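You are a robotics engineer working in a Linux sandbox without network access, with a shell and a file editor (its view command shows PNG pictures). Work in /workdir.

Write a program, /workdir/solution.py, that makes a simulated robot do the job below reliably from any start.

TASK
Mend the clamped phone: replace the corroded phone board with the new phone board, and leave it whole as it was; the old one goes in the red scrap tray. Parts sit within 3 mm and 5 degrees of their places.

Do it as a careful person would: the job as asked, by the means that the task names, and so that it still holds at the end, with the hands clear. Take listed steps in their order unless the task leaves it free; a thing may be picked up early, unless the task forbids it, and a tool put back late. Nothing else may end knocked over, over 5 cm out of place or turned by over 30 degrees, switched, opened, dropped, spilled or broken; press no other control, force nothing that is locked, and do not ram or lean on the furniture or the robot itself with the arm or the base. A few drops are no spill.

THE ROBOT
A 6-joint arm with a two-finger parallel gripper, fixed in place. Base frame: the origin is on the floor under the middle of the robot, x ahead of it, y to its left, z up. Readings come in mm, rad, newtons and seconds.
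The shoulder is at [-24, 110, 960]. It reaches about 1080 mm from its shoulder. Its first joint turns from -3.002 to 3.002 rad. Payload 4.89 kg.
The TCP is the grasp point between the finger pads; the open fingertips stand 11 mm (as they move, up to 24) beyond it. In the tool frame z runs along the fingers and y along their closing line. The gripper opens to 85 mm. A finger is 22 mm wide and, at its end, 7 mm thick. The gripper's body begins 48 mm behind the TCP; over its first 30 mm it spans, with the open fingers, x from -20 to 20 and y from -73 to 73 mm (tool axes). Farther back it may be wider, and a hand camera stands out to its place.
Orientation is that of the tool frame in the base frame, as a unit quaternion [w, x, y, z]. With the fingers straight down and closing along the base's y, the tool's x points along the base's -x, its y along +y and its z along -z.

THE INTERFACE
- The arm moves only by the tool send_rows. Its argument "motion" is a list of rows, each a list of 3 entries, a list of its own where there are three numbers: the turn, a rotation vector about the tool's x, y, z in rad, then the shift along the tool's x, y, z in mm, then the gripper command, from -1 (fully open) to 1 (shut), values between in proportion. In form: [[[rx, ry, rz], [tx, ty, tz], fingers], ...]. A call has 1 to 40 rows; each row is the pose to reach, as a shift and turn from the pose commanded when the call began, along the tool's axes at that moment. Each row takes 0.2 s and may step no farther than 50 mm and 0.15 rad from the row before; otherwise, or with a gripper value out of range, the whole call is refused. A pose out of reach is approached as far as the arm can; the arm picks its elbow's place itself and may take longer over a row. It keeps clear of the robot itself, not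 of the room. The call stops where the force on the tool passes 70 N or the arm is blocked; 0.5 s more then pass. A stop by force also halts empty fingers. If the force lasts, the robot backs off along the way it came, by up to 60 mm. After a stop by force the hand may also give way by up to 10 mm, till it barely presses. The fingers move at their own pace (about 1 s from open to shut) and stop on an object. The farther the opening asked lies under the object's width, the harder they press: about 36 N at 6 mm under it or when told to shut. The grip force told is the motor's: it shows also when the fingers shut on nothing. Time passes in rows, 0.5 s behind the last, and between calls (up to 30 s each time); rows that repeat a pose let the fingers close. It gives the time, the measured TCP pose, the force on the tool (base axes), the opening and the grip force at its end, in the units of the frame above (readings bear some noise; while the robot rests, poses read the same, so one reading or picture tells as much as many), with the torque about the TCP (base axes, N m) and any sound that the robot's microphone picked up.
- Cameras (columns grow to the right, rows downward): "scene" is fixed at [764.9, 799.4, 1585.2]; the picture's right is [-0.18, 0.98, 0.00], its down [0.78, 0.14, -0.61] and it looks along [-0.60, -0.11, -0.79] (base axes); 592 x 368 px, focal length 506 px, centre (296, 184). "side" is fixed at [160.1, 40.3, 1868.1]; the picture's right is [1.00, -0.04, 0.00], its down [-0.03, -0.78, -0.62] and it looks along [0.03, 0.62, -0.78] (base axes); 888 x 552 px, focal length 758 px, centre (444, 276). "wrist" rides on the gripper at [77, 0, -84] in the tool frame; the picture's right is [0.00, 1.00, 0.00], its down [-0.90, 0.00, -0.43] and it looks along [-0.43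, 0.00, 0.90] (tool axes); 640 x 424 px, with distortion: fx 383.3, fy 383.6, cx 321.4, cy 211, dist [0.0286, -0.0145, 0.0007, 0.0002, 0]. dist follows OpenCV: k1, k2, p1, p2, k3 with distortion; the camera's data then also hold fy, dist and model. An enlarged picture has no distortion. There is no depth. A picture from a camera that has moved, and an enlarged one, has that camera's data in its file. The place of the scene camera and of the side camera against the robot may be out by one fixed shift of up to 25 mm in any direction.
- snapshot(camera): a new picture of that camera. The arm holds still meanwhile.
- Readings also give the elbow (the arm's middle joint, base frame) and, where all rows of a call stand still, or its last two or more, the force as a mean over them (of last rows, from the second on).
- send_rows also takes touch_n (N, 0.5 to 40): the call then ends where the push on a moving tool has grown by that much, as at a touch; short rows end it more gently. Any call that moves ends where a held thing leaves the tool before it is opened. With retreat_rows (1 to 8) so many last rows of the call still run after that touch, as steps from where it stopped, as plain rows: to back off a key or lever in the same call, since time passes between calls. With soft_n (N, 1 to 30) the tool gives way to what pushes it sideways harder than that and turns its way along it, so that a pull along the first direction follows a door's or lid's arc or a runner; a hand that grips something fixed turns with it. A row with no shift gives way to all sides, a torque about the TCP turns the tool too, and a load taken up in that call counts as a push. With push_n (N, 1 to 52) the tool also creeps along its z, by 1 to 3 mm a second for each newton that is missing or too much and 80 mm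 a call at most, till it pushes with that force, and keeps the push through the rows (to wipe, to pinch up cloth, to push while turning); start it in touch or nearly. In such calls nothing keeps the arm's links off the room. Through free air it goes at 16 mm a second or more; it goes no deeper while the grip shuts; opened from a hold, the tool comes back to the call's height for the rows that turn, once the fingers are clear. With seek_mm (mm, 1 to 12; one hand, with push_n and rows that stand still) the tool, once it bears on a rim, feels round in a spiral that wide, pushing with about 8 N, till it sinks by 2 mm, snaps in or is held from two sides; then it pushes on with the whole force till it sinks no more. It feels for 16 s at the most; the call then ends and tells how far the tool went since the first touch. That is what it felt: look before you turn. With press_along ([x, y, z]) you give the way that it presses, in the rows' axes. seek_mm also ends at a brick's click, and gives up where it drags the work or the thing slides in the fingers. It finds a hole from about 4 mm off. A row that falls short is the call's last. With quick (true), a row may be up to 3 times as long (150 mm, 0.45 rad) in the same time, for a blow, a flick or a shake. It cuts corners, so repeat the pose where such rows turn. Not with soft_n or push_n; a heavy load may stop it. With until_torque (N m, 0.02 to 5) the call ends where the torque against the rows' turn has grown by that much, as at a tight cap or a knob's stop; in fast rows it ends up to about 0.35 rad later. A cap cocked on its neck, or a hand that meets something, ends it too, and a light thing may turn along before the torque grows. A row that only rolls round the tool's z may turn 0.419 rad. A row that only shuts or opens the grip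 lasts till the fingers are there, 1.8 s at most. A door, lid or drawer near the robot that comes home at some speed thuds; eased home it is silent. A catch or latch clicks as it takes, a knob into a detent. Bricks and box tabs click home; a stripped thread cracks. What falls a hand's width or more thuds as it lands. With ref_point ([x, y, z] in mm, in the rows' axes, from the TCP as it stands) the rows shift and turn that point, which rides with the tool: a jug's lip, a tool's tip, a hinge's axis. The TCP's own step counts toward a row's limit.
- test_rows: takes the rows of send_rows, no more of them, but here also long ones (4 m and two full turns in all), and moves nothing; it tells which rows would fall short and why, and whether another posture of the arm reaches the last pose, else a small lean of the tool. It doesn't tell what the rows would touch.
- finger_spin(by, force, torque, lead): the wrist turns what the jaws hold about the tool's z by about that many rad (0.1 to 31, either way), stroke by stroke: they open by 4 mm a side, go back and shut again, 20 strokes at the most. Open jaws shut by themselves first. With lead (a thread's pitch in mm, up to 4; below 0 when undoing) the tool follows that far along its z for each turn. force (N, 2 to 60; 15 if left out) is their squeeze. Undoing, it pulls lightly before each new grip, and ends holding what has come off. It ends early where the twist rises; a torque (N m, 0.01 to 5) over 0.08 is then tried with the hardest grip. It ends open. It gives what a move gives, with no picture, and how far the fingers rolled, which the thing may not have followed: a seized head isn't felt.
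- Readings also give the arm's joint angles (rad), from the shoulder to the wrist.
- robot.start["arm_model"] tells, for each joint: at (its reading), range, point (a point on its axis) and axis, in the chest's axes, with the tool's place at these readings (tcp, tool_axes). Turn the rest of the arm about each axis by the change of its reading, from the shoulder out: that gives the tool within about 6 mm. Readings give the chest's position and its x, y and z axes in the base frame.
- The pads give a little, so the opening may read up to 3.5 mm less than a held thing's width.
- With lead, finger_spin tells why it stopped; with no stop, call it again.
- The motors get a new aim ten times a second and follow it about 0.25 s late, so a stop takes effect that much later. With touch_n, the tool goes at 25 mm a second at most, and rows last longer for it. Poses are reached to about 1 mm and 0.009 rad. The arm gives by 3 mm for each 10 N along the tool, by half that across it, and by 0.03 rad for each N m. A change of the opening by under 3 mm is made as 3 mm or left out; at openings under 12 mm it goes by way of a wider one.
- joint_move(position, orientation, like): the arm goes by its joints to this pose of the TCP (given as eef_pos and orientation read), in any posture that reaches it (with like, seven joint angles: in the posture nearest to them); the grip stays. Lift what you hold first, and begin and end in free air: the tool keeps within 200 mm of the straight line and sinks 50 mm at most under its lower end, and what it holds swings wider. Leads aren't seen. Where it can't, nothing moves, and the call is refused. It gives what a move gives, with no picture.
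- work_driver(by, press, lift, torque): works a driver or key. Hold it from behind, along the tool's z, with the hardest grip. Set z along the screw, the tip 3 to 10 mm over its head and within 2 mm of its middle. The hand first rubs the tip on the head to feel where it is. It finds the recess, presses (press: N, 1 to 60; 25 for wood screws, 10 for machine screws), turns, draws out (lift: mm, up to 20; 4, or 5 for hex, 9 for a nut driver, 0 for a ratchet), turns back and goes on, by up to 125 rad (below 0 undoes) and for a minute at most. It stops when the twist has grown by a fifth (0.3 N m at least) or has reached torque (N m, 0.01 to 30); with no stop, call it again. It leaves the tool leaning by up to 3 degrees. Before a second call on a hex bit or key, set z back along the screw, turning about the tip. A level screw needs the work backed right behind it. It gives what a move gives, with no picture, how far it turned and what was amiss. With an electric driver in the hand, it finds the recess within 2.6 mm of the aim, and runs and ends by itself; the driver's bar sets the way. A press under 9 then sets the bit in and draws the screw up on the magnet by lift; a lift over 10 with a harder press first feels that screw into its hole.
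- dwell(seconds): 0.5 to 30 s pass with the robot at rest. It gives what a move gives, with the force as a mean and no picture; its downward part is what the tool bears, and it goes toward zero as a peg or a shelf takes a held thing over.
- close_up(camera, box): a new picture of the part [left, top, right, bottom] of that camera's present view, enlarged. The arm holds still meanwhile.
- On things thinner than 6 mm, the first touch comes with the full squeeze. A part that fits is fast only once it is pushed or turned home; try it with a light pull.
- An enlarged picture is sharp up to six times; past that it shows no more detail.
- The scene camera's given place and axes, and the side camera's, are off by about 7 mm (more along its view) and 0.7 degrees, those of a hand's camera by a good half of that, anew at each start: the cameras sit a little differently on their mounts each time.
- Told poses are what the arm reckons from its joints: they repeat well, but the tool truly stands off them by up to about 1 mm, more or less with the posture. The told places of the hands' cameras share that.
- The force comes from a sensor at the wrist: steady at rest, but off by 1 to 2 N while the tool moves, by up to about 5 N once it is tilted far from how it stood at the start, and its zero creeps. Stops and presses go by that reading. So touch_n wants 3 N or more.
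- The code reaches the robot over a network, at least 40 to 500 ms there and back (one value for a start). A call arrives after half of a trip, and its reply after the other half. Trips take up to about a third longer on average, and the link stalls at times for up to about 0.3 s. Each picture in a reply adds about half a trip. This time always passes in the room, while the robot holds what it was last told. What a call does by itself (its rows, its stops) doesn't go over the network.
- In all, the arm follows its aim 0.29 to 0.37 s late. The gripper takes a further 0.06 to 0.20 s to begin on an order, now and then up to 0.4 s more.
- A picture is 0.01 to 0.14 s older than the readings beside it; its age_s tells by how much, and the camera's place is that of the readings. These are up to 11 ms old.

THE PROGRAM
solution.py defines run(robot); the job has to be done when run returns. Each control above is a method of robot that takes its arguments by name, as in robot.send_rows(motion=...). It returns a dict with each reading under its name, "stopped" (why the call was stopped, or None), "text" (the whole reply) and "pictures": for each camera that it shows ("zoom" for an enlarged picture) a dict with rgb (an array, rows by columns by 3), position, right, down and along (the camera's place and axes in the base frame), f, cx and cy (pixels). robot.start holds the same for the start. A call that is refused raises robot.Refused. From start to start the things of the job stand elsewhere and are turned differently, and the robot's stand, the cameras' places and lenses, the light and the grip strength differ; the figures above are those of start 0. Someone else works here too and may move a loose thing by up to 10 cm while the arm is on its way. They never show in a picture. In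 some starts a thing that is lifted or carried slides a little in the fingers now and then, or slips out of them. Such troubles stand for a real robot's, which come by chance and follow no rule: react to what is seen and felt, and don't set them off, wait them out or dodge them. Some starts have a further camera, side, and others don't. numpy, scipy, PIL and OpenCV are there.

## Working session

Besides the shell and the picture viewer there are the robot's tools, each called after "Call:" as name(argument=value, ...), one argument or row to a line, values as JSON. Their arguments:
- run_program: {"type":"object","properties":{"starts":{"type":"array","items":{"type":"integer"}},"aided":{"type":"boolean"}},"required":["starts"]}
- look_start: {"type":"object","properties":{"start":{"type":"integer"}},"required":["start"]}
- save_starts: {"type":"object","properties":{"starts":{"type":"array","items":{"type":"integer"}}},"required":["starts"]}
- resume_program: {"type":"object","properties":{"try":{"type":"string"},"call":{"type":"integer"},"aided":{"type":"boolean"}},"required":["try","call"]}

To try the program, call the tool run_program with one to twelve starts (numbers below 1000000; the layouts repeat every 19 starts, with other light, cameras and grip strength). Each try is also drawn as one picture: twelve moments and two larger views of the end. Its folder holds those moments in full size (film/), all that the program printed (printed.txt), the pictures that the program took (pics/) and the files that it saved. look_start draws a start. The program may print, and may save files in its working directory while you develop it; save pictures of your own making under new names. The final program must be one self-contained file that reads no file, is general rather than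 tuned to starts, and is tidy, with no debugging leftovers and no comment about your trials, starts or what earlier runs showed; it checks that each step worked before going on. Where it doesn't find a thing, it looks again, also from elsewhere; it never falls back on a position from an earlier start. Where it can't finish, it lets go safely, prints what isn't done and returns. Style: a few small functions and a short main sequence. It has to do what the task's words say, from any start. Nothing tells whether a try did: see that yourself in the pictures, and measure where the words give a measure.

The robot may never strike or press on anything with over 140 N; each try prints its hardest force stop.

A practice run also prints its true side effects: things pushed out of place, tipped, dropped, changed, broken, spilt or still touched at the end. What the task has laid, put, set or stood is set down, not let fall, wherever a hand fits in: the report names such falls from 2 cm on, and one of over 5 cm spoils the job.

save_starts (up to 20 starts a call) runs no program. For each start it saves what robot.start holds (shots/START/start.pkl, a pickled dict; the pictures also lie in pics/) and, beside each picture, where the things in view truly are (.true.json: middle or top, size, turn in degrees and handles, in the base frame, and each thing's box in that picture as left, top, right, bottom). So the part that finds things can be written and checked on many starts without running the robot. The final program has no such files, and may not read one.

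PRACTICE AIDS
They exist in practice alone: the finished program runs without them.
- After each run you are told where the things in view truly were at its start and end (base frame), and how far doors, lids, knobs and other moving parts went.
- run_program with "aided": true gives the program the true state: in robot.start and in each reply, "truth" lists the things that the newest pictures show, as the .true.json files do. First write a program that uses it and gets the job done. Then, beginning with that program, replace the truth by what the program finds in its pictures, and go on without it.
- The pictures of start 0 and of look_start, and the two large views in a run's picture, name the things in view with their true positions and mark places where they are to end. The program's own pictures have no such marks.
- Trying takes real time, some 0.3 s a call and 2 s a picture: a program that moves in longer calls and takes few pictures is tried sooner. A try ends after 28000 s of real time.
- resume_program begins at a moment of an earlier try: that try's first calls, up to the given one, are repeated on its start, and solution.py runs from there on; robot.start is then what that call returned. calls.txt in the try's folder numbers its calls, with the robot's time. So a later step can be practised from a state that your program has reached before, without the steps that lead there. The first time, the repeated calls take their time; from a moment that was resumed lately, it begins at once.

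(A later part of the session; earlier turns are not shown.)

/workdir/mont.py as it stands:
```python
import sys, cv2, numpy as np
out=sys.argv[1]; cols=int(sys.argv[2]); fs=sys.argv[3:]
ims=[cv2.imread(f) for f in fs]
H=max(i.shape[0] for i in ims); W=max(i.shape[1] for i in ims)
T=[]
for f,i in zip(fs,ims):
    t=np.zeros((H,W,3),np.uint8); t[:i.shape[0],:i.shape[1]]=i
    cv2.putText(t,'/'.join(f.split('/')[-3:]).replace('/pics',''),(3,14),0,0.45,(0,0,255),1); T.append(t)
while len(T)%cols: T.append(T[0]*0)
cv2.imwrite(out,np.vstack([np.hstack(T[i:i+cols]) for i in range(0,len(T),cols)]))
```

View /workdir/view/m1.png

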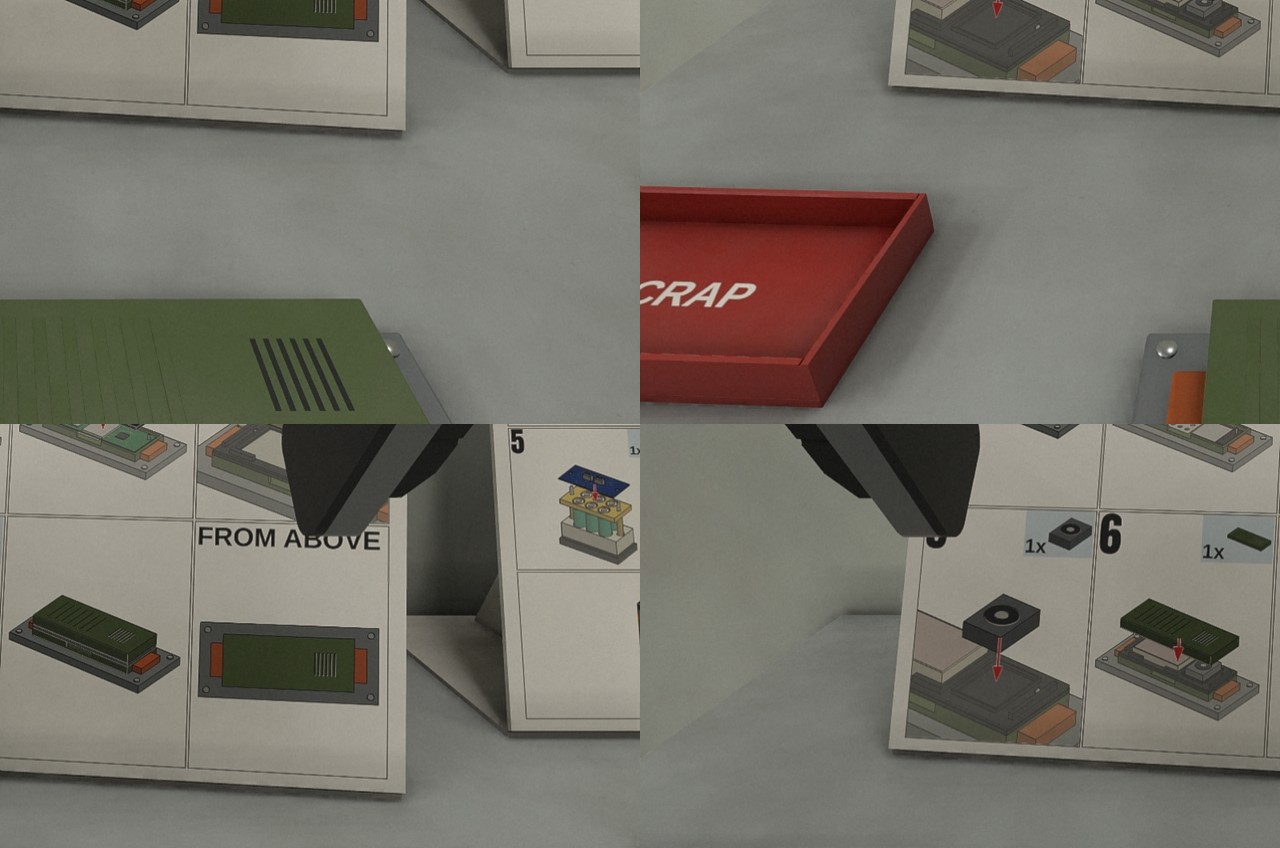

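View /workdir/view/m2.png

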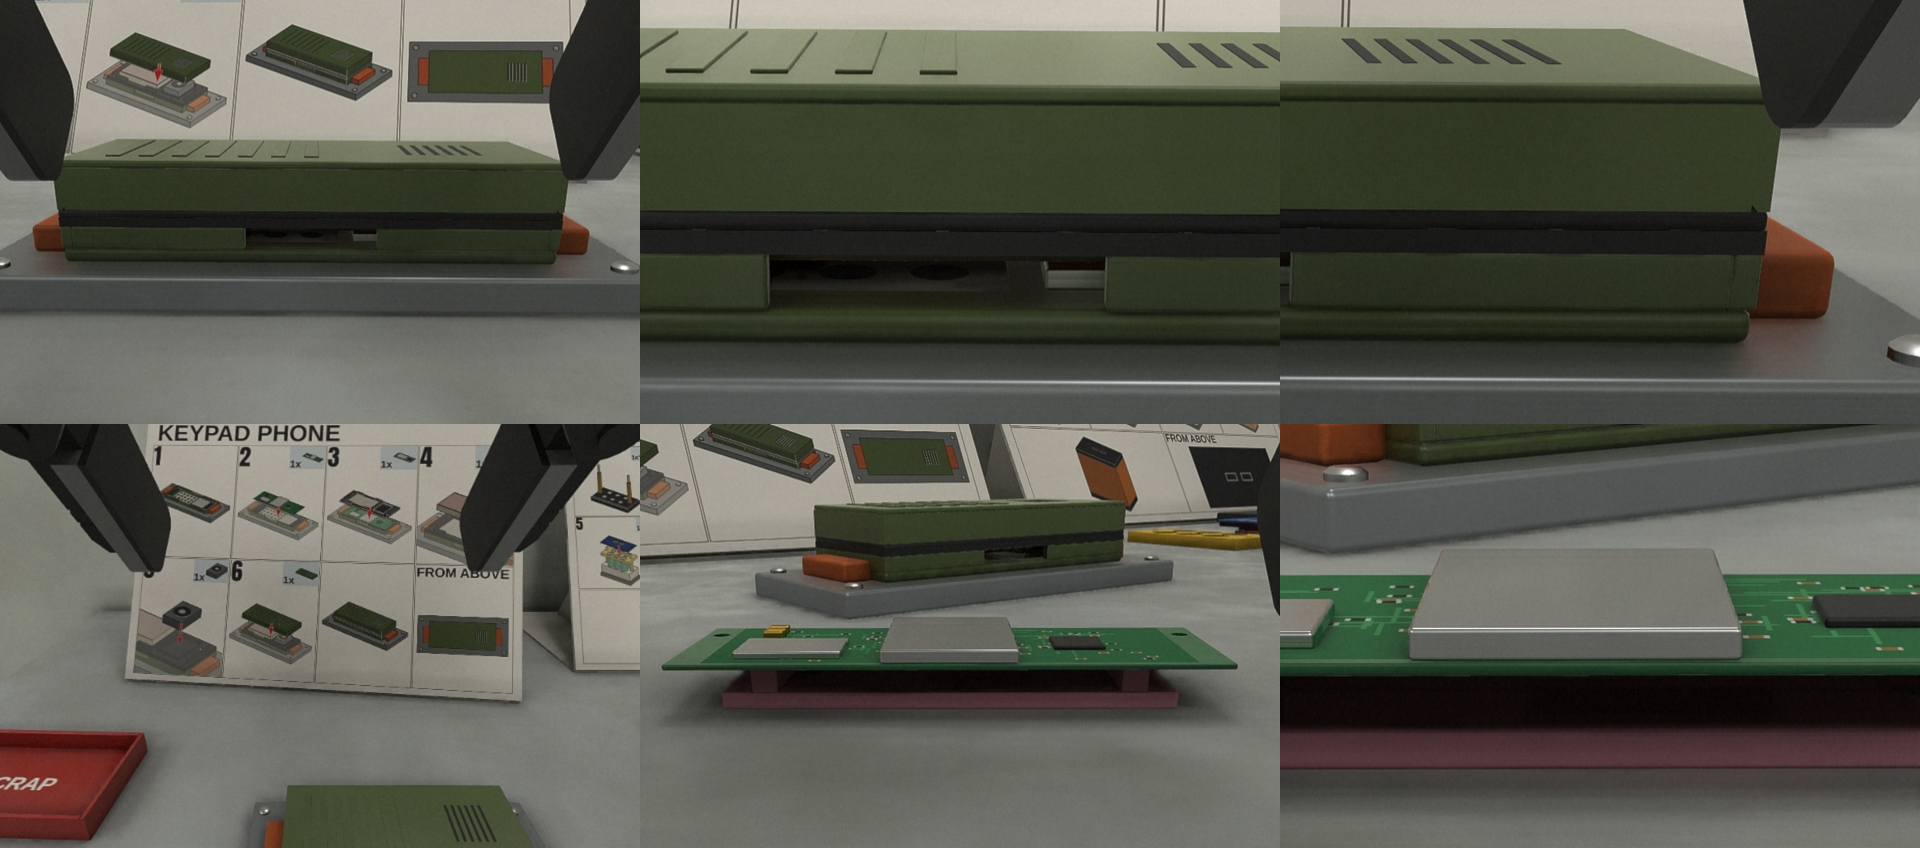

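```bash
cd /workdir; cat > lib.py <<'EOF'
import numpy as np, cv2, pickle
from scipy.spatial.transform import Rotation as Rot
np.set_printoptions(precision=2, suppress=True, linewidth=200)

def quat_R(q):
    return Rot.from_quat([q[1], q[2], q[3], q[0]]).as_matrix()

def down(yaw, pitch=0.0):
    c, s = np.cos(yaw), np.sin(yaw)
    R = np.array([[-c, -s, 0], [-s, c, 0], [0, 0, -1.0]])
    return R @ Rot.from_rotvec([0, pitch, 0]).as_matrix()

def G(w): return float(np.clip(1 - 2 * w / 85.0, -1, 1))
def tip(w): return np.sqrt(57.5 ** 2 - (37 - (85 - w) / 2) ** 2) - 33

class Arm:
    def __init__(self, robot):
        self.robot = robot
        self.take(robot.start)
        self.grip = G(robot.start["gripper_width"])
    def take(self, r, tag=""):
        self.last = r
        self.p = np.array(r["eef_pos"], float)
        self.R = quat_R(r["orientation"])
        extra = [l for l in r["text"].split("\n") if not l.startswith(("t:", "eef_pos", "orientation", "ft_force", "wrist_torque", "gripper_width", "grasp_force", "joint", "elbow", "chest"))]
        yaw = np.degrees(np.arctan2(-self.R[1, 0], -self.R[0, 0]))
        print(f"{tag:10s} t={r['t']:.1f} p={self.p} yaw={yaw:.2f} tilt={np.degrees(self.R[:2,2])} F={r['ft_force']} T={r['wrist_torque']} w={r['gripper_width']} g={r['grasp_force']} stop={r['stopped']} {extra}")
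        return r
    def go(self, p, R=None, grip=None, step=40.0, hold=1, tag="go", **kw):
        R = self.R if R is None else R
        if grip is not None: self.grip = grip
        d = self.R.T @ (np.asarray(p, float) - self.p)
        w = Rot.from_matrix(self.R.T @ R).as_rotvec()
        n = int(max(1, np.ceil(np.linalg.norm(d) / step), np.ceil(np.linalg.norm(w) / 0.12)))
        n = min(n, 40 - hold)
        rows = [[(w * k / n).tolist(), (d * k / n).tolist(), self.grip] for k in range(1, n + 1)]
        rows += [rows[-1]] * hold
        return self.take(self.robot.send_rows(motion=rows[:40], **kw), tag)
    def fingers(self, w, n=3):
        self.grip = G(w)
        return self.take(self.robot.send_rows(motion=[[[0, 0, 0], [0, 0, 0], self.grip]] * n), f"fingers {w}")

def zoom_at(robot, pic, P, half_mm, cam="wrist"):
    d = np.asarray(P) - pic["position"]; z = d @ pic["along"]
    x = pic["cx"] + pic["f"] * (d @ pic["right"]) / z; y = pic["cy"] + pic["f"] * (d @ pic["down"]) / z
    h = pic["f"] * half_mm / z
    H, W = pic["rgb"].shape[:2]
    box = [max(0, x - h), max(0, y - h * .66), min(W, x + h), min(H, y + h * .66)]
    return robot.close_up(camera=cam, box=[int(v) for v in box])
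def snap(robot, cam="wrist"):
    return robot.snapshot(camera=cam)["pictures"][cam]
Z = np.array([0, 0, 1.0])
EOF
cat > body.py <<'EOF'
def run(robot):
    a = Arm(robot)
    c = np.array([364.0, 666.0, 0]); yaw = np.radians(45)
    u = np.array([np.cos(yaw), np.sin(yaw), 0]); v = np.array([-u[1], u[0], 0])
    R = down(yaw)
    s = c - 110 * v + 60 * u
    a.go(s + 900 * Z, R)
    for w in (85, 66, 56, 44, 30, 15):
        a.go(s + 785 * Z, R)
        a.fingers(w)
        a.go(s + (750 + tip(w) + 4) * Z, R)
        a.go(s + (750 + tip(w) - 4) * Z, R, step=1.0, touch_n=3, tag="touch")
        print("   model", 750 + tip(a.last["gripper_width"]))
        a.take(robot.dwell(seconds=0.5), "dwell")
    a.go(s + 860 * Z, R)
    a.go(c + 860 * Z, R, grip=G(70))
    a.go(c + (777.5 + tip(56) + 15) * Z, R)
    a.go(c + (777.5 + tip(56)) * Z, R, step=5, touch_n=5)
    a.go(c + (777.5 + tip(56)) * Z, R)
    a.fingers(0)
    snap(robot)
    for k in range(5):
        a.go(a.p + 2 * Z, R, step=1, tag="pull")
    a.go(c + 880 * Z, R)
    snap(robot)
    a.go(s + 880 * Z, R)
    snap(robot); robot.close_up(camera="scene", box=[300, 200, 460, 320])
EOF
cat lib.py body.py > solution.py
```

```text
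(no output)
```

Call:
run_program(
  starts=[8],
  aided=true,
)

```text
start 8: the program ran to its end; ended at 65 s after 48 calls; force stops 0; side effects: rp cover is still touched; picture: runs/004_start8/film.png
truly, at the start (base frame, mm): new phone board middle [379.0, 473.0, 763.0], turned 8.0 degrees; inner frame middle [364.0, 666.0, 774.0], turned 45.0 degrees; ribbed phone cover middle [364.0, 666.0, 781.0], turned 45.0 degrees; red scrap tray top [126.0, 517.0, 754.0], turned 43.0 degrees; red scrap tray middle [126.0, 517.0, 760.0], turned 43.0 degrees
truly, at the end (base frame, mm): new phone board middle [379.0, 473.0, 763.0], turned 8.0 degrees; inner frame middle [364.0, 666.0, 774.0], turned 45.0 degrees; thick battery middle [351.0, 653.0, 780.0], turned 45.0 degrees; loudspeaker module middle [391.0, 692.0, 780.0], turned 45.0 degrees; ribbed phone cover middle [484.0, 630.0, 864.0], turned 45.0 degrees; red scrap tray top [126.0, 517.0, 754.0], turned 43.0 degrees; tall cell comb middle [590.0, 828.0, 762.0], turned 135.0 degrees; flat cell comb middle [498.0, 920.0, 754.0], turned 135.0 degrees; power bank base middle [654.0, 956.0, 800.0], turned 45.0 degrees; red scrap tray middle [126.0, 517.0, 760.0], turned 43.0 degrees; phone leaflet middle [132.0, 839.0, 883.0], turned 39.0 degrees; charge board middle [576.0, 1033.0, 766.0], turned 45.0 degrees; short board rest middle [576.0, 1033.0, 755.0], turned 45.0 degrees
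631.  778.3] yaw=45.28 tilt=[-0.19  0.17] F=[-0.4, -0.3, 0.0] T=[0.03, -0.06, 0.01] w=15.2 g=0.1 stop=None []
touch      t=44.6 p=[484.4 630.8 774.3] yaw=45.28 tilt=[-0.09  0.21] F=[0.1, 0.4, 0.8] T=[-0.04, 0.03, 0.01] w=15.2 g=0.0 stop=stopped in row 7: the force on the tool changed by as much as was asked; the commanded pose now lies on the row's line, as far along as the tool got ["stopped in row 7: the force on the tool changed by as much as was asked; the commanded pose now lies on the row's line, as far along as the tool got"]
   model 774.4616393779363
dwell      t=45.7 p=[484.5 630.8 774.3] yaw=45.28 tilt=[-0.19  0.17] F=[0.1, 0.4, 0.5] T=[-0.04, 0.03, 0.01] w=15.2 g=0.0 stop=None ['mean force: [0.01, 0.16, 0.52]']
go         t=47.2 p=[483.6 631.  860. ] yaw=44.77 tilt=[-0.06 -0.15] F=[-0.2, -0.1, -0.8] T=[0.02, 0.0, 0.0] w=15.2 g=0.0 stop=None []
go         t=48.9 p=[364.3 666.2 859.1] yaw=44.77 tilt=[ 0.45 -0.19] F=[0.3, -0.3, 0.2] T=[0.05, 0.05, 0.0] w=69.8 g=0.0 stop=None []
go         t=50.2 p=[363.4 666.  812.8] yaw=45.28 tilt=[-0.09  0.21] F=[0.0, 0.0, 0.7] T=[0.0, 0.01, 0.03] w=69.8 g=0.0 stop=None []
go         t=52.0 p=[364.6 666.1 797.1] yaw=44.77 tilt=[-0.19  0.17] F=[0.2, 0.0, 0.3] T=[-0.01, 0.04, 0.03] w=69.8 g=0.0 stop=None []
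go         t=53.1 p=[363.6 666.2 797.4] yaw=44.77 tilt=[-0.19  0.17] F=[0.3, 0.0, 0.1] T=[0.0, 0.05, 0.03] w=69.8 g=0.0 stop=None []
fingers 0  t=55.0 p=[364.  665.8 797.7] yaw=45.03 tilt=[0. 0.] F=[-0.2, -0.6, 0.3] T=[0.04, -0.02, 0.03] w=56.2 g=31.0 stop=None ['mean force: [0.24, -0.63, 0.51]']
pull       t=56.5 p=[364.  665.8 797.7] yaw=45.03 tilt=[0. 0.] F=[0.1, -0.1, -5.1] T=[0.05, -0.02, 0.04] w=56.2 g=31.5 stop=None []
pull       t=57.8 p=[364.  665.6 801.6] yaw=45.03 tilt=[0. 0.] F=[-0.2, 0.0, -0.4] T=[0.0, -0.01, 0.01] w=56.2 g=31.6 stop=None ['heard: pop']
pull       t=59.1 p=[363.7 665.7 803.5] yaw=45.03 tilt=[0. 0.] F=[-0.7, 0.0, -0.3] T=[0.02, -0.07, 0.0] w=56.2 g=31.4 stop=None []
pull       t=60.5 p=[364.  665.7 805.7] yaw=45.03 tilt=[0. 0.] F=[-0.6, 0.0, -0.3] T=[0.0, -0.07, 0.01] w=56.2 g=31.5 stop=None []
pull       t=61.8 p=[363.8 665.6 807.3] yaw=45.03 tilt=[0. 0.] F=[0.0, 0.1, -0.6] T=[-0.03, 0.01, 0.01] w=56.2 g=32.0 stop=None []
go         t=63.1 p=[364.  666.5 880.5] yaw=45.03 tilt=[0. 0.] F=[0.1, -0.2, -0.5] T=[0.03, 0.02, -0.01] w=56.2 g=30.6 stop=None []
go         t=65.0 p=[484.4 630.5 879.8] yaw=44.92 tilt=[0. 0.] F=[-0.1, 0.2, -0.2] T=[-0.04, 0.01, 0.02] w=56.2 g=31.4 stop=None []
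```

```bash
cd /workdir; cut -c1-130 runs/004_start8/printed.txt | head -38; P=runs/004_start8/pics; python3 mont.py view/m1.png 2 $(ls $P/*.png | tail -4)
```

```text
           t=0.0 p=[ 344.2  278.9 1054.5] yaw=0.11 tilt=[-0.11 -0.  ] F=[0.0, 0.0, 0.0] T=[0.0, 0.0, 0.0] w=85.0 g=0.1 stop=None [
go         t=3.1 p=[484.6 630.7 899.8] yaw=44.77 tilt=[0.21 0.09] F=[0.2, -0.7, 0.0] T=[0.08, 0.02, 0.05] w=85.0 g=0.1 stop=None [
go         t=4.7 p=[484.3 630.1 784.9] yaw=45.28 tilt=[-0.3   0.12] F=[-0.3, 0.2, 0.3] T=[-0.03, -0.04, 0.03] w=85.0 g=0.0 stop=No
fingers 85 t=6.0 p=[484.3 630.1 785.2] yaw=45.28 tilt=[-0.15  0.06] F=[-0.2, 0.1, 0.3] T=[-0.03, -0.03, 0.04] w=85.0 g=0.0 stop=No
go         t=7.1 p=[484.6 630.4 764.7] yaw=44.77 tilt=[-0.23 -0.34] F=[0.1, 0.1, 0.4] T=[-0.02, 0.01, 0.04] w=85.0 g=0.1 stop=None
touch      t=9.1 p=[483.5 631.  760.7] yaw=44.77 tilt=[0.32 0.13] F=[0.1, -0.2, 0.9] T=[0.05, 0.04, 0.02] w=85.0 g=0.5 stop=stoppe
   model 761.0142022533636
dwell      t=10.2 p=[483.5 631.  760.7] yaw=44.77 tilt=[0.32 0.13] F=[-0.1, -0.3, 0.7] T=[0.04, 0.04, 0.02] w=85.0 g=0.2 stop=None
go         t=11.3 p=[484.5 629.9 785.2] yaw=45.28 tilt=[-0.19  0.17] F=[0.2, 0.1, -0.3] T=[-0.03, 0.04, 0.01] w=85.0 g=0.0 stop=No
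fingers 66 t=13.0 p=[484.5 629.9 785.1] yaw=45.28 tilt=[-0.19  0.17] F=[0.1, 0.0, -0.4] T=[-0.03, 0.03, 0.01] w=66.3 g=0.1 stop=No
go         t=14.2 p=[484.7 631.1 771.3] yaw=45.28 tilt=[-0.23 -0.34] F=[0.0, 0.2, 0.6] T=[-0.02, 0.02, 0.03] w=66.3 g=0.2 stop=Non
touch      t=16.1 p=[483.9 631.  767.7] yaw=44.77 tilt=[ 0.24 -0.27] F=[0.0, 0.2, 0.8] T=[-0.01, 0.02, 0.03] w=66.3 g=0.0 stop=sto
   model 767.41554819696
dwell      t=17.2 p=[483.9 630.9 767.7] yaw=44.77 tilt=[0.32 0.13] F=[0.2, -0.2, 0.1] T=[0.03, 0.04, 0.03] w=66.3 g=0.1 stop=None 
go         t=18.3 p=[484.3 630.2 784.7] yaw=44.82 tilt=[-0.23 -0.34] F=[0.2, -0.3, -0.4] T=[0.02, 0.03, 0.01] w=66.3 g=0.0 stop=No
fingers 56 t=19.8 p=[484.3 630.1 784.8] yaw=45.28 tilt=[-0.23 -0.34] F=[0.0, -0.3, -0.6] T=[0.02, 0.0, 0.0] w=56.6 g=0.0 stop=None
go         t=21.0 p=[484.2 630.8 774.1] yaw=44.77 tilt=[0.32 0.13] F=[-0.1, -0.2, 0.3] T=[0.02, -0.02, 0.05] w=56.6 g=0.1 stop=Non
touch      t=23.2 p=[484.1 631.1 769.8] yaw=44.77 tilt=[-0.15  0.06] F=[0.1, 0.0, 1.0] T=[-0.02, 0.0, 0.04] w=56.6 g=0.2 stop=stop
   model 769.7864565963657
dwell      t=24.3 p=[484.1 631.1 769.9] yaw=44.77 tilt=[-0.19  0.17] F=[-0.2, 0.0, 0.9] T=[-0.03, -0.01, 0.03] w=56.6 g=0.1 stop=N
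go         t=25.4 p=[484.1 630.7 784.7] yaw=45.28 tilt=[0.32 0.13] F=[-0.4, -0.4, -0.4] T=[0.05, -0.04, -0.01] w=56.6 g=0.0 stop=N
fingers 44 t=26.9 p=[484.2 630.6 784.6] yaw=45.28 tilt=[0.32 0.13] F=[-0.3, -0.2, -0.2] T=[0.01, -0.03, -0.01] w=44.5 g=0.1 stop=N
go         t=28.1 p=[484.5 630.8 776.6] yaw=44.77 tilt=[-0.23 -0.34] F=[-0.3, 0.2, 0.1] T=[-0.03, -0.03, 0.0] w=44.5 g=0.0 stop=No
touch      t=30.3 p=[484.  630.6 771.8] yaw=44.77 tilt=[-0.19  0.17] F=[-0.1, 0.1, 1.0] T=[-0.02, -0.01, 0.03] w=44.5 g=0.1 stop=s
   model 772.0062496449267
dwell      t=31.4 p=[484.  630.6 771.8] yaw=44.77 tilt=[-0.19  0.17] F=[-0.2, 0.3, 0.5] T=[-0.05, 0.0, 0.03] w=44.5 g=0.0 stop=Non
go         t=32.5 p=[484.2 630.5 785. ] yaw=45.28 tilt=[0.32 0.13] F=[-0.2, -0.1, -0.5] T=[0.01, -0.03, 0.02] w=44.5 g=0.1 stop=No
fingers 30 t=34.2 p=[484.2 630.5 785. ] yaw=45.28 tilt=[0.32 0.13] F=[-0.1, 0.0, -0.4] T=[-0.01, -0.02, 0.01] w=30.4 g=0.0 stop=No
go         t=35.3 p=[484.5 630.9 778.2] yaw=45.28 tilt=[-0.23 -0.34] F=[-0.3, 0.0, 0.5] T=[0.01, -0.05, 0.03] w=30.4 g=0.0 stop=No
touch      t=37.5 p=[484.4 630.8 773.5] yaw=44.82 tilt=[-0.19  0.17] F=[-0.2, -0.1, 0.6] T=[0.0, -0.05, 0.03] w=30.4 g=0.0 stop=st
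   model 773.6759208129872
dwell      t=38.6 p=[484.5 630.9 773.5] yaw=44.82 tilt=[-0.19  0.17] F=[-0.2, -0.1, 0.2] T=[0.0, -0.05, 0.03] w=30.4 g=0.0 stop=No
go         t=39.7 p=[483.4 629.5 785. ] yaw=44.77 tilt=[0.32 0.13] F=[-0.3, -0.2, -0.8] T=[0.02, -0.01, 0.01] w=30.4 g=0.0 stop=No
fingers 15 t=41.4 p=[483.4 629.6 785. ] yaw=44.77 tilt=[ 0.39 -0.34] F=[-0.1, -0.1, -0.4] T=[0.01, 0.01, 0.0] w=15.2 g=0.0 stop=No
go         t=42.6 p=[484.6 631.  778.3] yaw=45.28 tilt=[-0.19  0.17] F=[-0.4, -0.3, 0.0] T=[0.03, -0.06, 0.01] w=15.2 g=0.1 stop=N
touch      t=44.6 p=[484.4 630.8 774.3] yaw=45.28 tilt=[-0.09  0.21] F=[0.1, 0.4, 0.8] T=[-0.04, 0.03, 0.01] w=15.2 g=0.0 stop=sto
   model 774.4616393779363
dwell      t=45.7 p=[484.5 630.8 774.3] yaw=45.28 tilt=[-0.19  0.17] F=[0.1, 0.4, 0.5] T=[-0.04, 0.03, 0.01] w=15.2 g=0.0 stop=Non
```

View /workdir/view/m1.png

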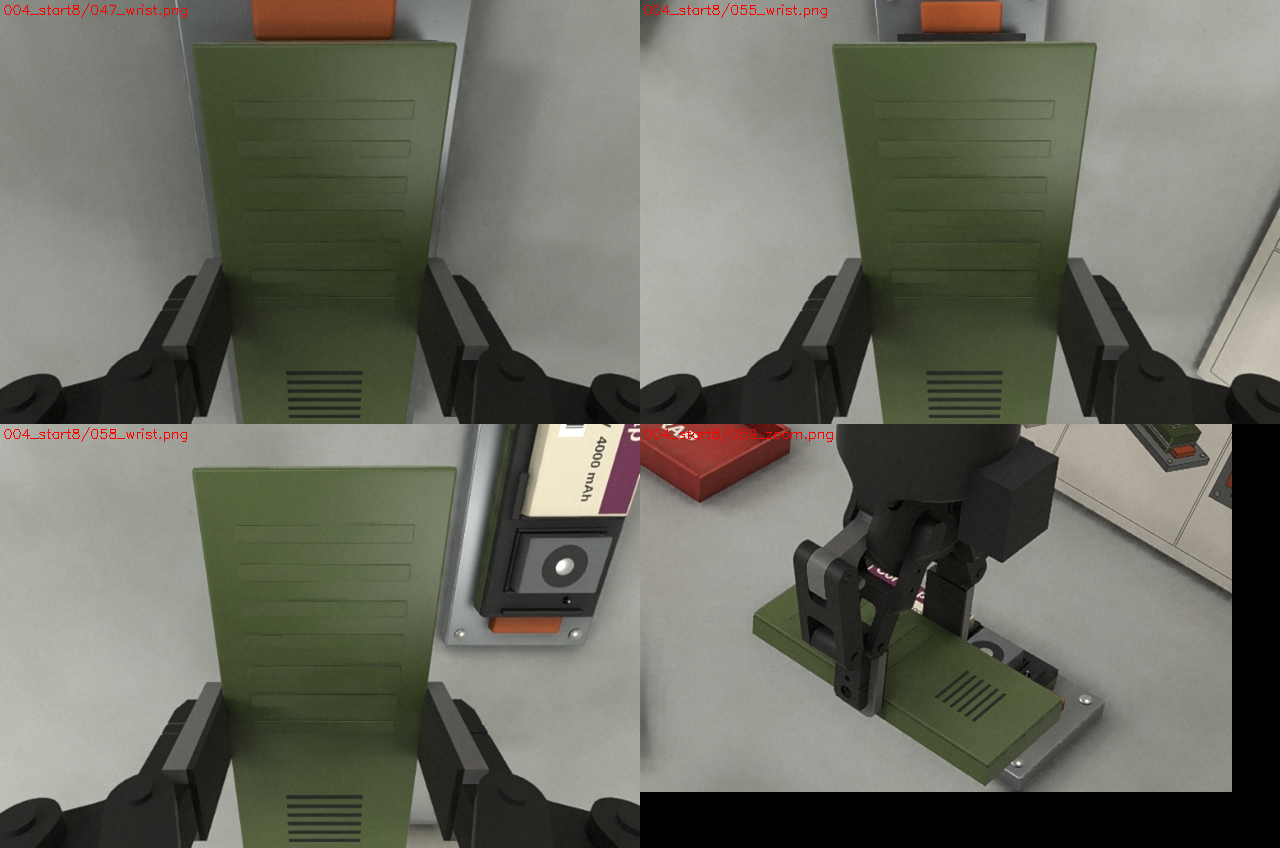

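```bash
cd /workdir; tail -3 runs/004_start8/calls.txt; cat > body.py <<'EOF'
def tr(r):
    for t in r.get("truth", []):
        if any(k in t["name"] for k in ("phone", "frame", "battery", "speaker", "shell")): print("   ", t)
def run(robot):
    a = Arm(robot); a.grip = 1
    c = np.array([364.0, 666.0, 0]); yaw = np.radians(45)
    u = np.array([np.cos(yaw), np.sin(yaw), 0]); v = np.array([-u[1], u[0], 0])
    R = down(yaw)
    s = c - 110 * v + 60 * u
    a.go(s + 780 * Z, R)
    a.go(s + 765 * Z, R, step=1.5, touch_n=3, tag="touch")
    a.fingers(66)
    a.go(s + 860 * Z, R)
    a.fingers(85)
    a.go(c + 30 * u + 830 * Z, R)
    r = robot.snapshot(camera="wrist"); tr(r); pic = r["pictures"]["wrist"]
    a.go(c + 830 * Z + 40 * v, down(yaw + np.pi / 2, 0.43))
    r = robot.snapshot(camera="wrist"); pic = r["pictures"]["wrist"]
    zoom_at(robot, pic, c + 780 * Z, 80)
    a.go(c + 860 * Z - 80 * v, down(yaw + np.pi / 2, -0.3))
    r = a.go(c + 815 * Z - 60 * v, down(yaw + np.pi / 2, -0.5))
    r = robot.snapshot(camera="wrist"); pic = r["pictures"]["wrist"]; tr(r)
    zoom_at(robot, pic, c + 780 * Z, 80)
    zoom_at(robot, pic, c + 780 * Z + 40 * u, 35)
    zoom_at(robot, pic, c + 780 * Z - 40 * u, 35)
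    zoom_at(robot, pic, c + 780 * Z, 35)
EOF
cat lib.py body.py > solution.py
```

```text
46 65.0 s send_rows
47 65.1 s snapshot
48 65.2 s close_up
```

Call:
resume_program(
  try="004_start8",
  call=48,
  aided=true,
)

```text
start 8: the program ran to its end; ended at 84 s after 17 calls; force stops 0; side effects: none; picture: runs/005_start8/film.png
truly, at the start (base frame, mm): new phone board middle [379.0, 473.0, 763.0], turned 8.0 degrees; inner frame middle [364.0, 666.0, 774.0], turned 45.0 degrees; ribbed phone cover middle [364.0, 666.0, 781.0], turned 45.0 degrees; red scrap tray top [126.0, 517.0, 754.0], turned 43.0 degrees; red scrap tray middle [126.0, 517.0, 760.0], turned 43.0 degrees
truly, at the end (base frame, mm): new phone board middle [379.0, 473.0, 763.0], turned 8.0 degrees; inner frame middle [364.0, 666.0, 774.0], turned 45.0 degrees; thick battery middle [351.0, 653.0, 780.0], turned 45.0 degrees; loudspeaker module middle [391.0, 692.0, 780.0], turned 45.0 degrees; ribbed phone cover middle [484.0, 631.0, 756.0], turned 45.0 degrees; red scrap tray top [126.0, 517.0, 754.0], turned 43.0 degrees; tall cell comb middle [590.0, 828.0, 762.0], turned 135.0 degrees; red scrap tray middle [126.0, 517.0, 760.0], turned 43.0 degrees; flat cell comb middle [498.0, 920.0, 754.0], turned 135.0 degrees; phone leaflet middle [132.0, 839.0, 883.0], turned 39.0 degrees; power bank base middle [654.0, 956.0, 800.0], turned 45.0 degrees; charge board middle [576.0, 1033.0, 766.0], turned 45.0 degrees; short board rest middle [576.0, 1033.0, 755.0], turned 45.0 degrees
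n force: [-0.03, -0.11, -0.3]']
go         t=75.6 p=[385.1 687.8 829.4] yaw=45.03 tilt=[0. 0.] F=[0.0, -0.3, 0.3] T=[0.05, -0.01, 0.03] w=85.0 g=0.1 stop=None []
    {'name': 'new phone board', 'centre': [379.0, 473.0, 763.0], 'size': [124.0, 44.0, 4.0], 'yaw': 8.0, 'tilt': 0, 'foot_top_z': [761.0, 765.0]}
    {'name': 'inner frame', 'centre': [364.0, 666.0, 774.0], 'size': [135.0, 56.0, 8.0], 'yaw': 45.0, 'tilt': 0, 'foot_top_z': [770.0, 779.0]}
    {'name': 'thick battery', 'centre': [351.0, 653.0, 780.0], 'size': [68.0, 42.0, 10.0], 'yaw': 45.0, 'tilt': 0, 'foot_top_z': [775.0, 785.0]}
    {'name': 'loudspeaker module', 'centre': [391.0, 692.0, 780.0], 'size': [26.0, 36.0, 10.0], 'yaw': 45.0, 'tilt': 0, 'foot_top_z': [775.0, 785.0]}
    {'name': 'ribbed phone cover', 'centre': [484.0, 631.0, 756.0], 'size': [135.0, 56.0, 13.0], 'yaw': 45.0, 'tilt': 0, 'foot_top_z': [750.0, 763.0]}
    {'name': 'phone leaflet', 'centre': [132.0, 839.0, 883.0], 'size': [420.0, 193.0, 265.0], 'yaw': 39.0, 'tilt': 0, 'foot_top_z': [750.0, 1015.0]}
go         t=79.4 p=[336.1 693.7 830.2] yaw=135.15 tilt=[ 16.83 -17.  ] F=[0.3, -1.0, 0.1] T=[0.17, 0.02, 0.05] w=85.0 g=0.1 stop=None []
go         t=82.0 p=[420.  609.7 860.8] yaw=135.13 tilt=[-11.8   12.35] F=[-0.6, 0.4, -0.4] T=[-0.05, -0.03, 0.0] w=85.0 g=0.1 stop=None []
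go         t=83.4 p=[406.3 623.2 814.3] yaw=134.41 tilt=[-19.21  19.15] F=[-0.1, 0.6, -0.2] T=[-0.07, 0.02, 0.01] w=85.0 g=0.0 stop=None []
    {'name': 'new phone board', 'centre': [379.0, 473.0, 763.0], 'size': [124.0, 44.0, 4.0], 'yaw': 8.0, 'tilt': 0, 'foot_top_z': [761.0, 765.0]}
    {'name': 'inner frame', 'centre': [364.0, 666.0, 774.0], 'size': [135.0, 56.0, 8.0], 'yaw': 45.0, 'tilt': 0, 'foot_top_z': [770.0, 779.0]}
    {'name': 'thick battery', 'centre': [351.0, 653.0, 780.0], 'size': [68.0, 42.0, 10.0], 'yaw': 45.0, 'tilt': 0, 'foot_top_z': [775.0, 785.0]}
    {'name': 'loudspeaker module', 'centre': [391.0, 692.0, 780.0], 'size': [26.0, 36.0, 10.0], 'yaw': 45.0, 'tilt': 0, 'foot_top_z': [775.0, 785.0]}
    {'name': 'ribbed phone cover', 'centre': [484.0, 631.0, 756.0], 'size': [135.0, 56.0, 13.0], 'yaw': 45.0, 'tilt': 0, 'foot_top_z': [750.0, 763.0]}
    {'name': 'corroded phone board', 'centre': [364.0, 666.0, 770.0], 'size': [124.0, 44.0, 4.0], 'yaw': 45.0, 'tilt': 0, 'foot_top_z': [768.0, 772.0]}
    {'name': 'phone leaflet', 'centre': [132.0, 839.0, 883.0], 'size': [420.0, 193.0, 265.0], 'yaw': 39.0, 'tilt': 0, 'foot_top_z': [750.0, 1015.0]}
```

```bash
cd /workdir; P=runs/005_start8/pics; ls $P/*.png | tail -9; cat > rot.py <<'EOF'
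import sys, cv2, numpy as np
out=sys.argv[1]; cols=int(sys.argv[2]); fs=sys.argv[3:]
T=[]
for f in fs:
    t=cv2.resize(cv2.imread(f)[::-1,::-1],(640,424))
    cv2.putText(t,'/'.join(f.split('/')[-3:]).replace('/pics',''),(3,14),0,0.45,(0,0,255),1); T.append(t)
while len(T)%cols: T.append(T[0]*0)
cv2.imwrite(out,np.vstack([np.hstack(T[i:i+cols]) for i in range(0,len(T),cols)]))
EOF
F=($(ls $P/*.png | tail -8)); python3 rot.py view/m1.png 3 ${F[0]} ${F[2]} ${F[4]} ${F[5]} ${F[6]} ${F[7]}
```

```text
runs/005_start8/pics/060_zoom.png
runs/005_start8/pics/068_wrist.png
runs/005_start8/pics/071_wrist.png
runs/005_start8/pics/072_zoom.png
runs/005_start8/pics/075_wrist.png
runs/005_start8/pics/076_zoom.png
runs/005_start8/pics/077_zoom.png
runs/005_start8/pics/078_zoom.png
runs/005_start8/pics/079_zoom.png
```

View /workdir/view/m1.png

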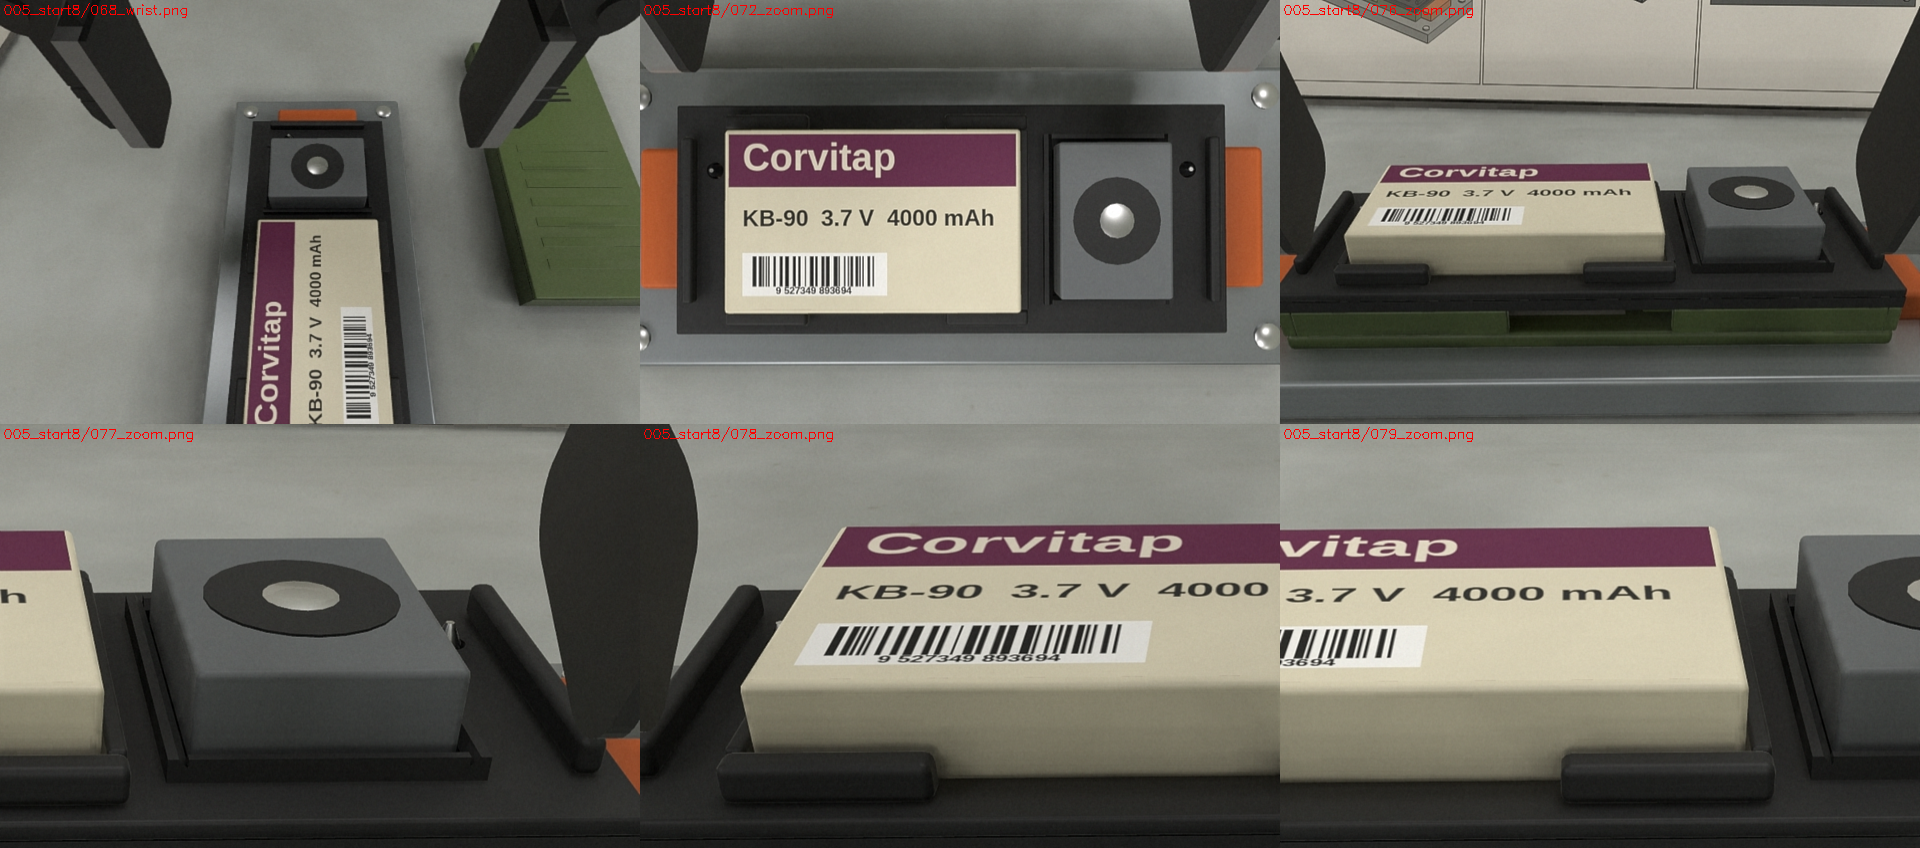

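```bash
cd /workdir; cat runs/005_start8/calls.txt | tail -19 | head -9; cat > body.py <<'EOF'
def tr(r):
    for t in r.get("truth", []):
        if any(k in t["name"] for k in ("phone b", "frame", "battery", "speaker", "shell")): print("   ", t)
def take(a, p, R, w, ztip, open_w):
    a.go([p[0], p[1], 840], R, grip=G(open_w))
    z = ztip + tip(w)
    a.go([p[0], p[1], z + 14], R)
    a.go([p[0], p[1], z], R, step=3, touch_n=4)
    a.fingers(0)
    for k in range(4):
        a.go(a.p + 1.5 * Z, R, step=1, tag="pull")
    a.go([p[0], p[1], 840], R)
def put(a, p, R, z, w):
    a.go([p[0], p[1], 840], R)
    a.go([p[0], p[1], z + 8], R)
    a.go([p[0], p[1], z - 3], R, step=1.5, touch_n=3, tag="touch")
    a.fingers(w)
    a.go([p[0], p[1], 840], R)
def run(robot):
    a = Arm(robot); a.grip = -1
    c = np.array([364.0, 666.0, 0]); yaw = np.radians(45)
    u = np.array([np.cos(yaw), np.sin(yaw), 0]); v = np.array([-u[1], u[0], 0])
    R = down(yaw)
    take(a, c + 37.5 * u, R, 36, 778.5, 50)
    tr(robot.snapshot(camera="wrist"))
    put(a, c + 130 * u + 0 * v, R, 753.5 + tip(36), 50)
    take(a, c - 18 * u, R, 42, 777.5, 56)
    tr(robot.snapshot(camera="wrist"))
    put(a, c - 150 * u + 0 * v, R, 752.5 + tip(42), 56)
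    a.fingers(85)
    a.go(c + 830 * Z + 40 * v, down(yaw + np.pi / 2, 0.43))
    r = robot.snapshot(camera="wrist"); pic = r["pictures"]["wrist"]
    zoom_at(robot, pic, c + 775 * Z, 80)
    r = a.go(c + 815 * Z - 60 * v, down(yaw + np.pi / 2, -0.5))
    r = robot.snapshot(camera="wrist"); pic = r["pictures"]["wrist"]; tr(r)
    zoom_at(robot, pic, c + 775 * Z, 80)
    a.go(c + 850 * Z, R)
    take(a, c, R, 56, 766, 70)
    tr(robot.snapshot(camera="wrist"))
    put(a, c - 190 * v + 60 * u, R, 748 + tip(56), 70)
    a.fingers(85)
    a.go(c + 820 * Z + 40 * v, down(yaw + np.pi / 2, 0.43))
    r = robot.snapshot(camera="wrist"); pic = r["pictures"]["wrist"]
    zoom_at(robot, pic, c + 770 * Z, 80)
    r = a.go(c + 810 * Z - 60 * v, down(yaw + np.pi / 2, -0.5))
    r = robot.snapshot(camera="wrist"); pic = r["pictures"]["wrist"]; tr(r)
    zoom_at(robot, pic, c + 770 * Z, 80)
    zoom_at(robot, pic, c + 770 * Z + 45 * u, 35)
    zoom_at(robot, pic, c + 770 * Z, 35)
EOF
cat lib.py body.py > solution.py
```

```text
47 65.1 s snapshot
48 65.2 s close_up
49 66.8 s send_rows
50 69.1 s send_rows
51 70.8 s send_rows
52 72.3 s send_rows
53 74.0 s send_rows
54 75.6 s send_rows
55 75.6 s snapshot
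```

Call:
resume_program(
  try="005_start8",
  call=54,
  aided=true,
)

```text
start 8: the program ran to its end; ended at 159 s after 62 calls; force stops 0; side effects: none; picture: runs/006_start8/film.png
truly, at the start (base frame, mm): new phone board middle [379.0, 473.0, 763.0], turned 8.0 degrees; inner frame middle [364.0, 666.0, 774.0], turned 45.0 degrees; ribbed phone cover middle [364.0, 666.0, 781.0], turned 45.0 degrees; red scrap tray top [126.0, 517.0, 754.0], turned 43.0 degrees; red scrap tray middle [126.0, 517.0, 760.0], turned 43.0 degrees
truly, at the end (base frame, mm): new phone board middle [379.0, 473.0, 763.0], turned 8.0 degrees; inner frame middle [540.0, 573.0, 754.0], turned 45.0 degrees; thick battery middle [257.0, 560.0, 755.0], turned 45.0 degrees; loudspeaker module middle [456.0, 758.0, 755.0], turned 45.0 degrees; ribbed phone cover middle [489.0, 677.0, 756.0], turned 46.0 degrees; corroded phone board middle [364.0, 666.0, 770.0], turned 45.0 degrees; red scrap tray top [126.0, 517.0, 754.0], turned 43.0 degrees; tall cell comb middle [590.0, 828.0, 762.0], turned 135.0 degrees; red scrap tray middle [126.0, 517.0, 760.0], turned 43.0 degrees; flat cell comb middle [498.0, 920.0, 754.0], turned 135.0 degrees; phone leaflet middle [132.0, 839.0, 883.0], turned 39.0 degrees; power bank base middle [654.0, 956.0, 800.0], turned 45.0 degrees; charge board middle [576.0, 1033.0, 766.0], turned 45.0 degrees; short board rest middle [576.0, 1033.0, 755.0], turned 45.0 degrees
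 {'name': 'loudspeaker module', 'centre': [456.0, 758.0, 755.0], 'size': [26.0, 36.0, 10.0], 'yaw': 45.0, 'tilt': 0, 'foot_top_z': [750.0, 760.0]}
    {'name': 'corroded phone board', 'centre': [364.0, 666.0, 770.0], 'size': [124.0, 44.0, 4.0], 'yaw': 45.0, 'tilt': 0, 'foot_top_z': [768.0, 772.0]}
go         t=144.5 p=[541.8 574.5 839.7] yaw=45.28 tilt=[ 0.26 -0.02] F=[-0.5, 0.1, -0.1] T=[-0.02, -0.05, 0.01] w=56.2 g=31.7 stop=None []
go         t=145.9 p=[540.2 574.5 775.9] yaw=44.82 tilt=[-0.26  0.02] F=[0.2, 0.0, 0.1] T=[-0.01, 0.04, 0.03] w=56.2 g=31.7 stop=None []
touch      t=147.8 p=[541.  573.4 770. ] yaw=44.82 tilt=[-0.26  0.02] F=[-0.1, -0.2, 0.7] T=[0.04, 0.03, 0.06] w=56.2 g=31.5 stop=stopped in row 7: the force on the tool changed by as much as was asked; the commanded pose now lies on the row's line, as far along as the tool got ["stopped in row 7: the force on the tool changed by as much as was asked; the commanded pose now lies on the row's line, as far along as the tool got"]
fingers 70 t=149.3 p=[541.  573.4 770. ] yaw=44.82 tilt=[-0.26  0.02] F=[-0.1, 0.0, 0.3] T=[0.0, 0.0, 0.05] w=69.8 g=0.0 stop=None ['mean force: [0.12, -0.14, 0.37]']
go         t=150.7 p=[539.8 574.6 840.1] yaw=45.28 tilt=[ 0.15 -0.06] F=[0.0, -0.1, -0.4] T=[0.02, 0.02, 0.01] w=69.8 g=0.0 stop=None []
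fingers 85 t=152.4 p=[539.8 574.7 840.1] yaw=45.28 tilt=[ 0.15 -0.06] F=[0.0, 0.0, -0.5] T=[0.01, 0.01, 0.01] w=84.6 g=0.1 stop=None ['mean force: [-0.06, 0.02, -0.44]']
go         t=156.1 p=[336.1 694.7 819.8] yaw=135.10 tilt=[ 16.92 -16.8 ] F=[0.4, -0.9, 0.6] T=[0.17, 0.05, 0.04] w=84.6 g=0.0 stop=None []
go         t=158.9 p=[406.2 623.  810.2] yaw=134.69 tilt=[-19.39  19.27] F=[-0.9, 1.0, -0.3] T=[-0.15, -0.02, -0.01] w=85.0 g=0.0 stop=None []
    {'name': 'new phone board', 'centre': [379.0, 473.0, 763.0], 'size': [124.0, 44.0, 4.0], 'yaw': 8.0, 'tilt': 0, 'foot_top_z': [761.0, 765.0]}
    {'name': 'inner frame', 'centre': [540.0, 573.0, 754.0], 'size': [135.0, 56.0, 8.0], 'yaw': 45.0, 'tilt': 0, 'foot_top_z': [750.0, 758.0]}
    {'name': 'thick battery', 'centre': [257.0, 560.0, 755.0], 'size': [68.0, 42.0, 10.0], 'yaw': 45.0, 'tilt': 0, 'foot_top_z': [750.0, 760.0]}
    {'name': 'loudspeaker module', 'centre': [456.0, 758.0, 755.0], 'size': [26.0, 36.0, 10.0], 'yaw': 45.0, 'tilt': 0, 'foot_top_z': [750.0, 760.0]}
    {'name': 'corroded phone board', 'centre': [364.0, 666.0, 770.0], 'size': [124.0, 44.0, 4.0], 'yaw': 45.0, 'tilt': 0, 'foot_top_z': [768.0, 772.0]}
```

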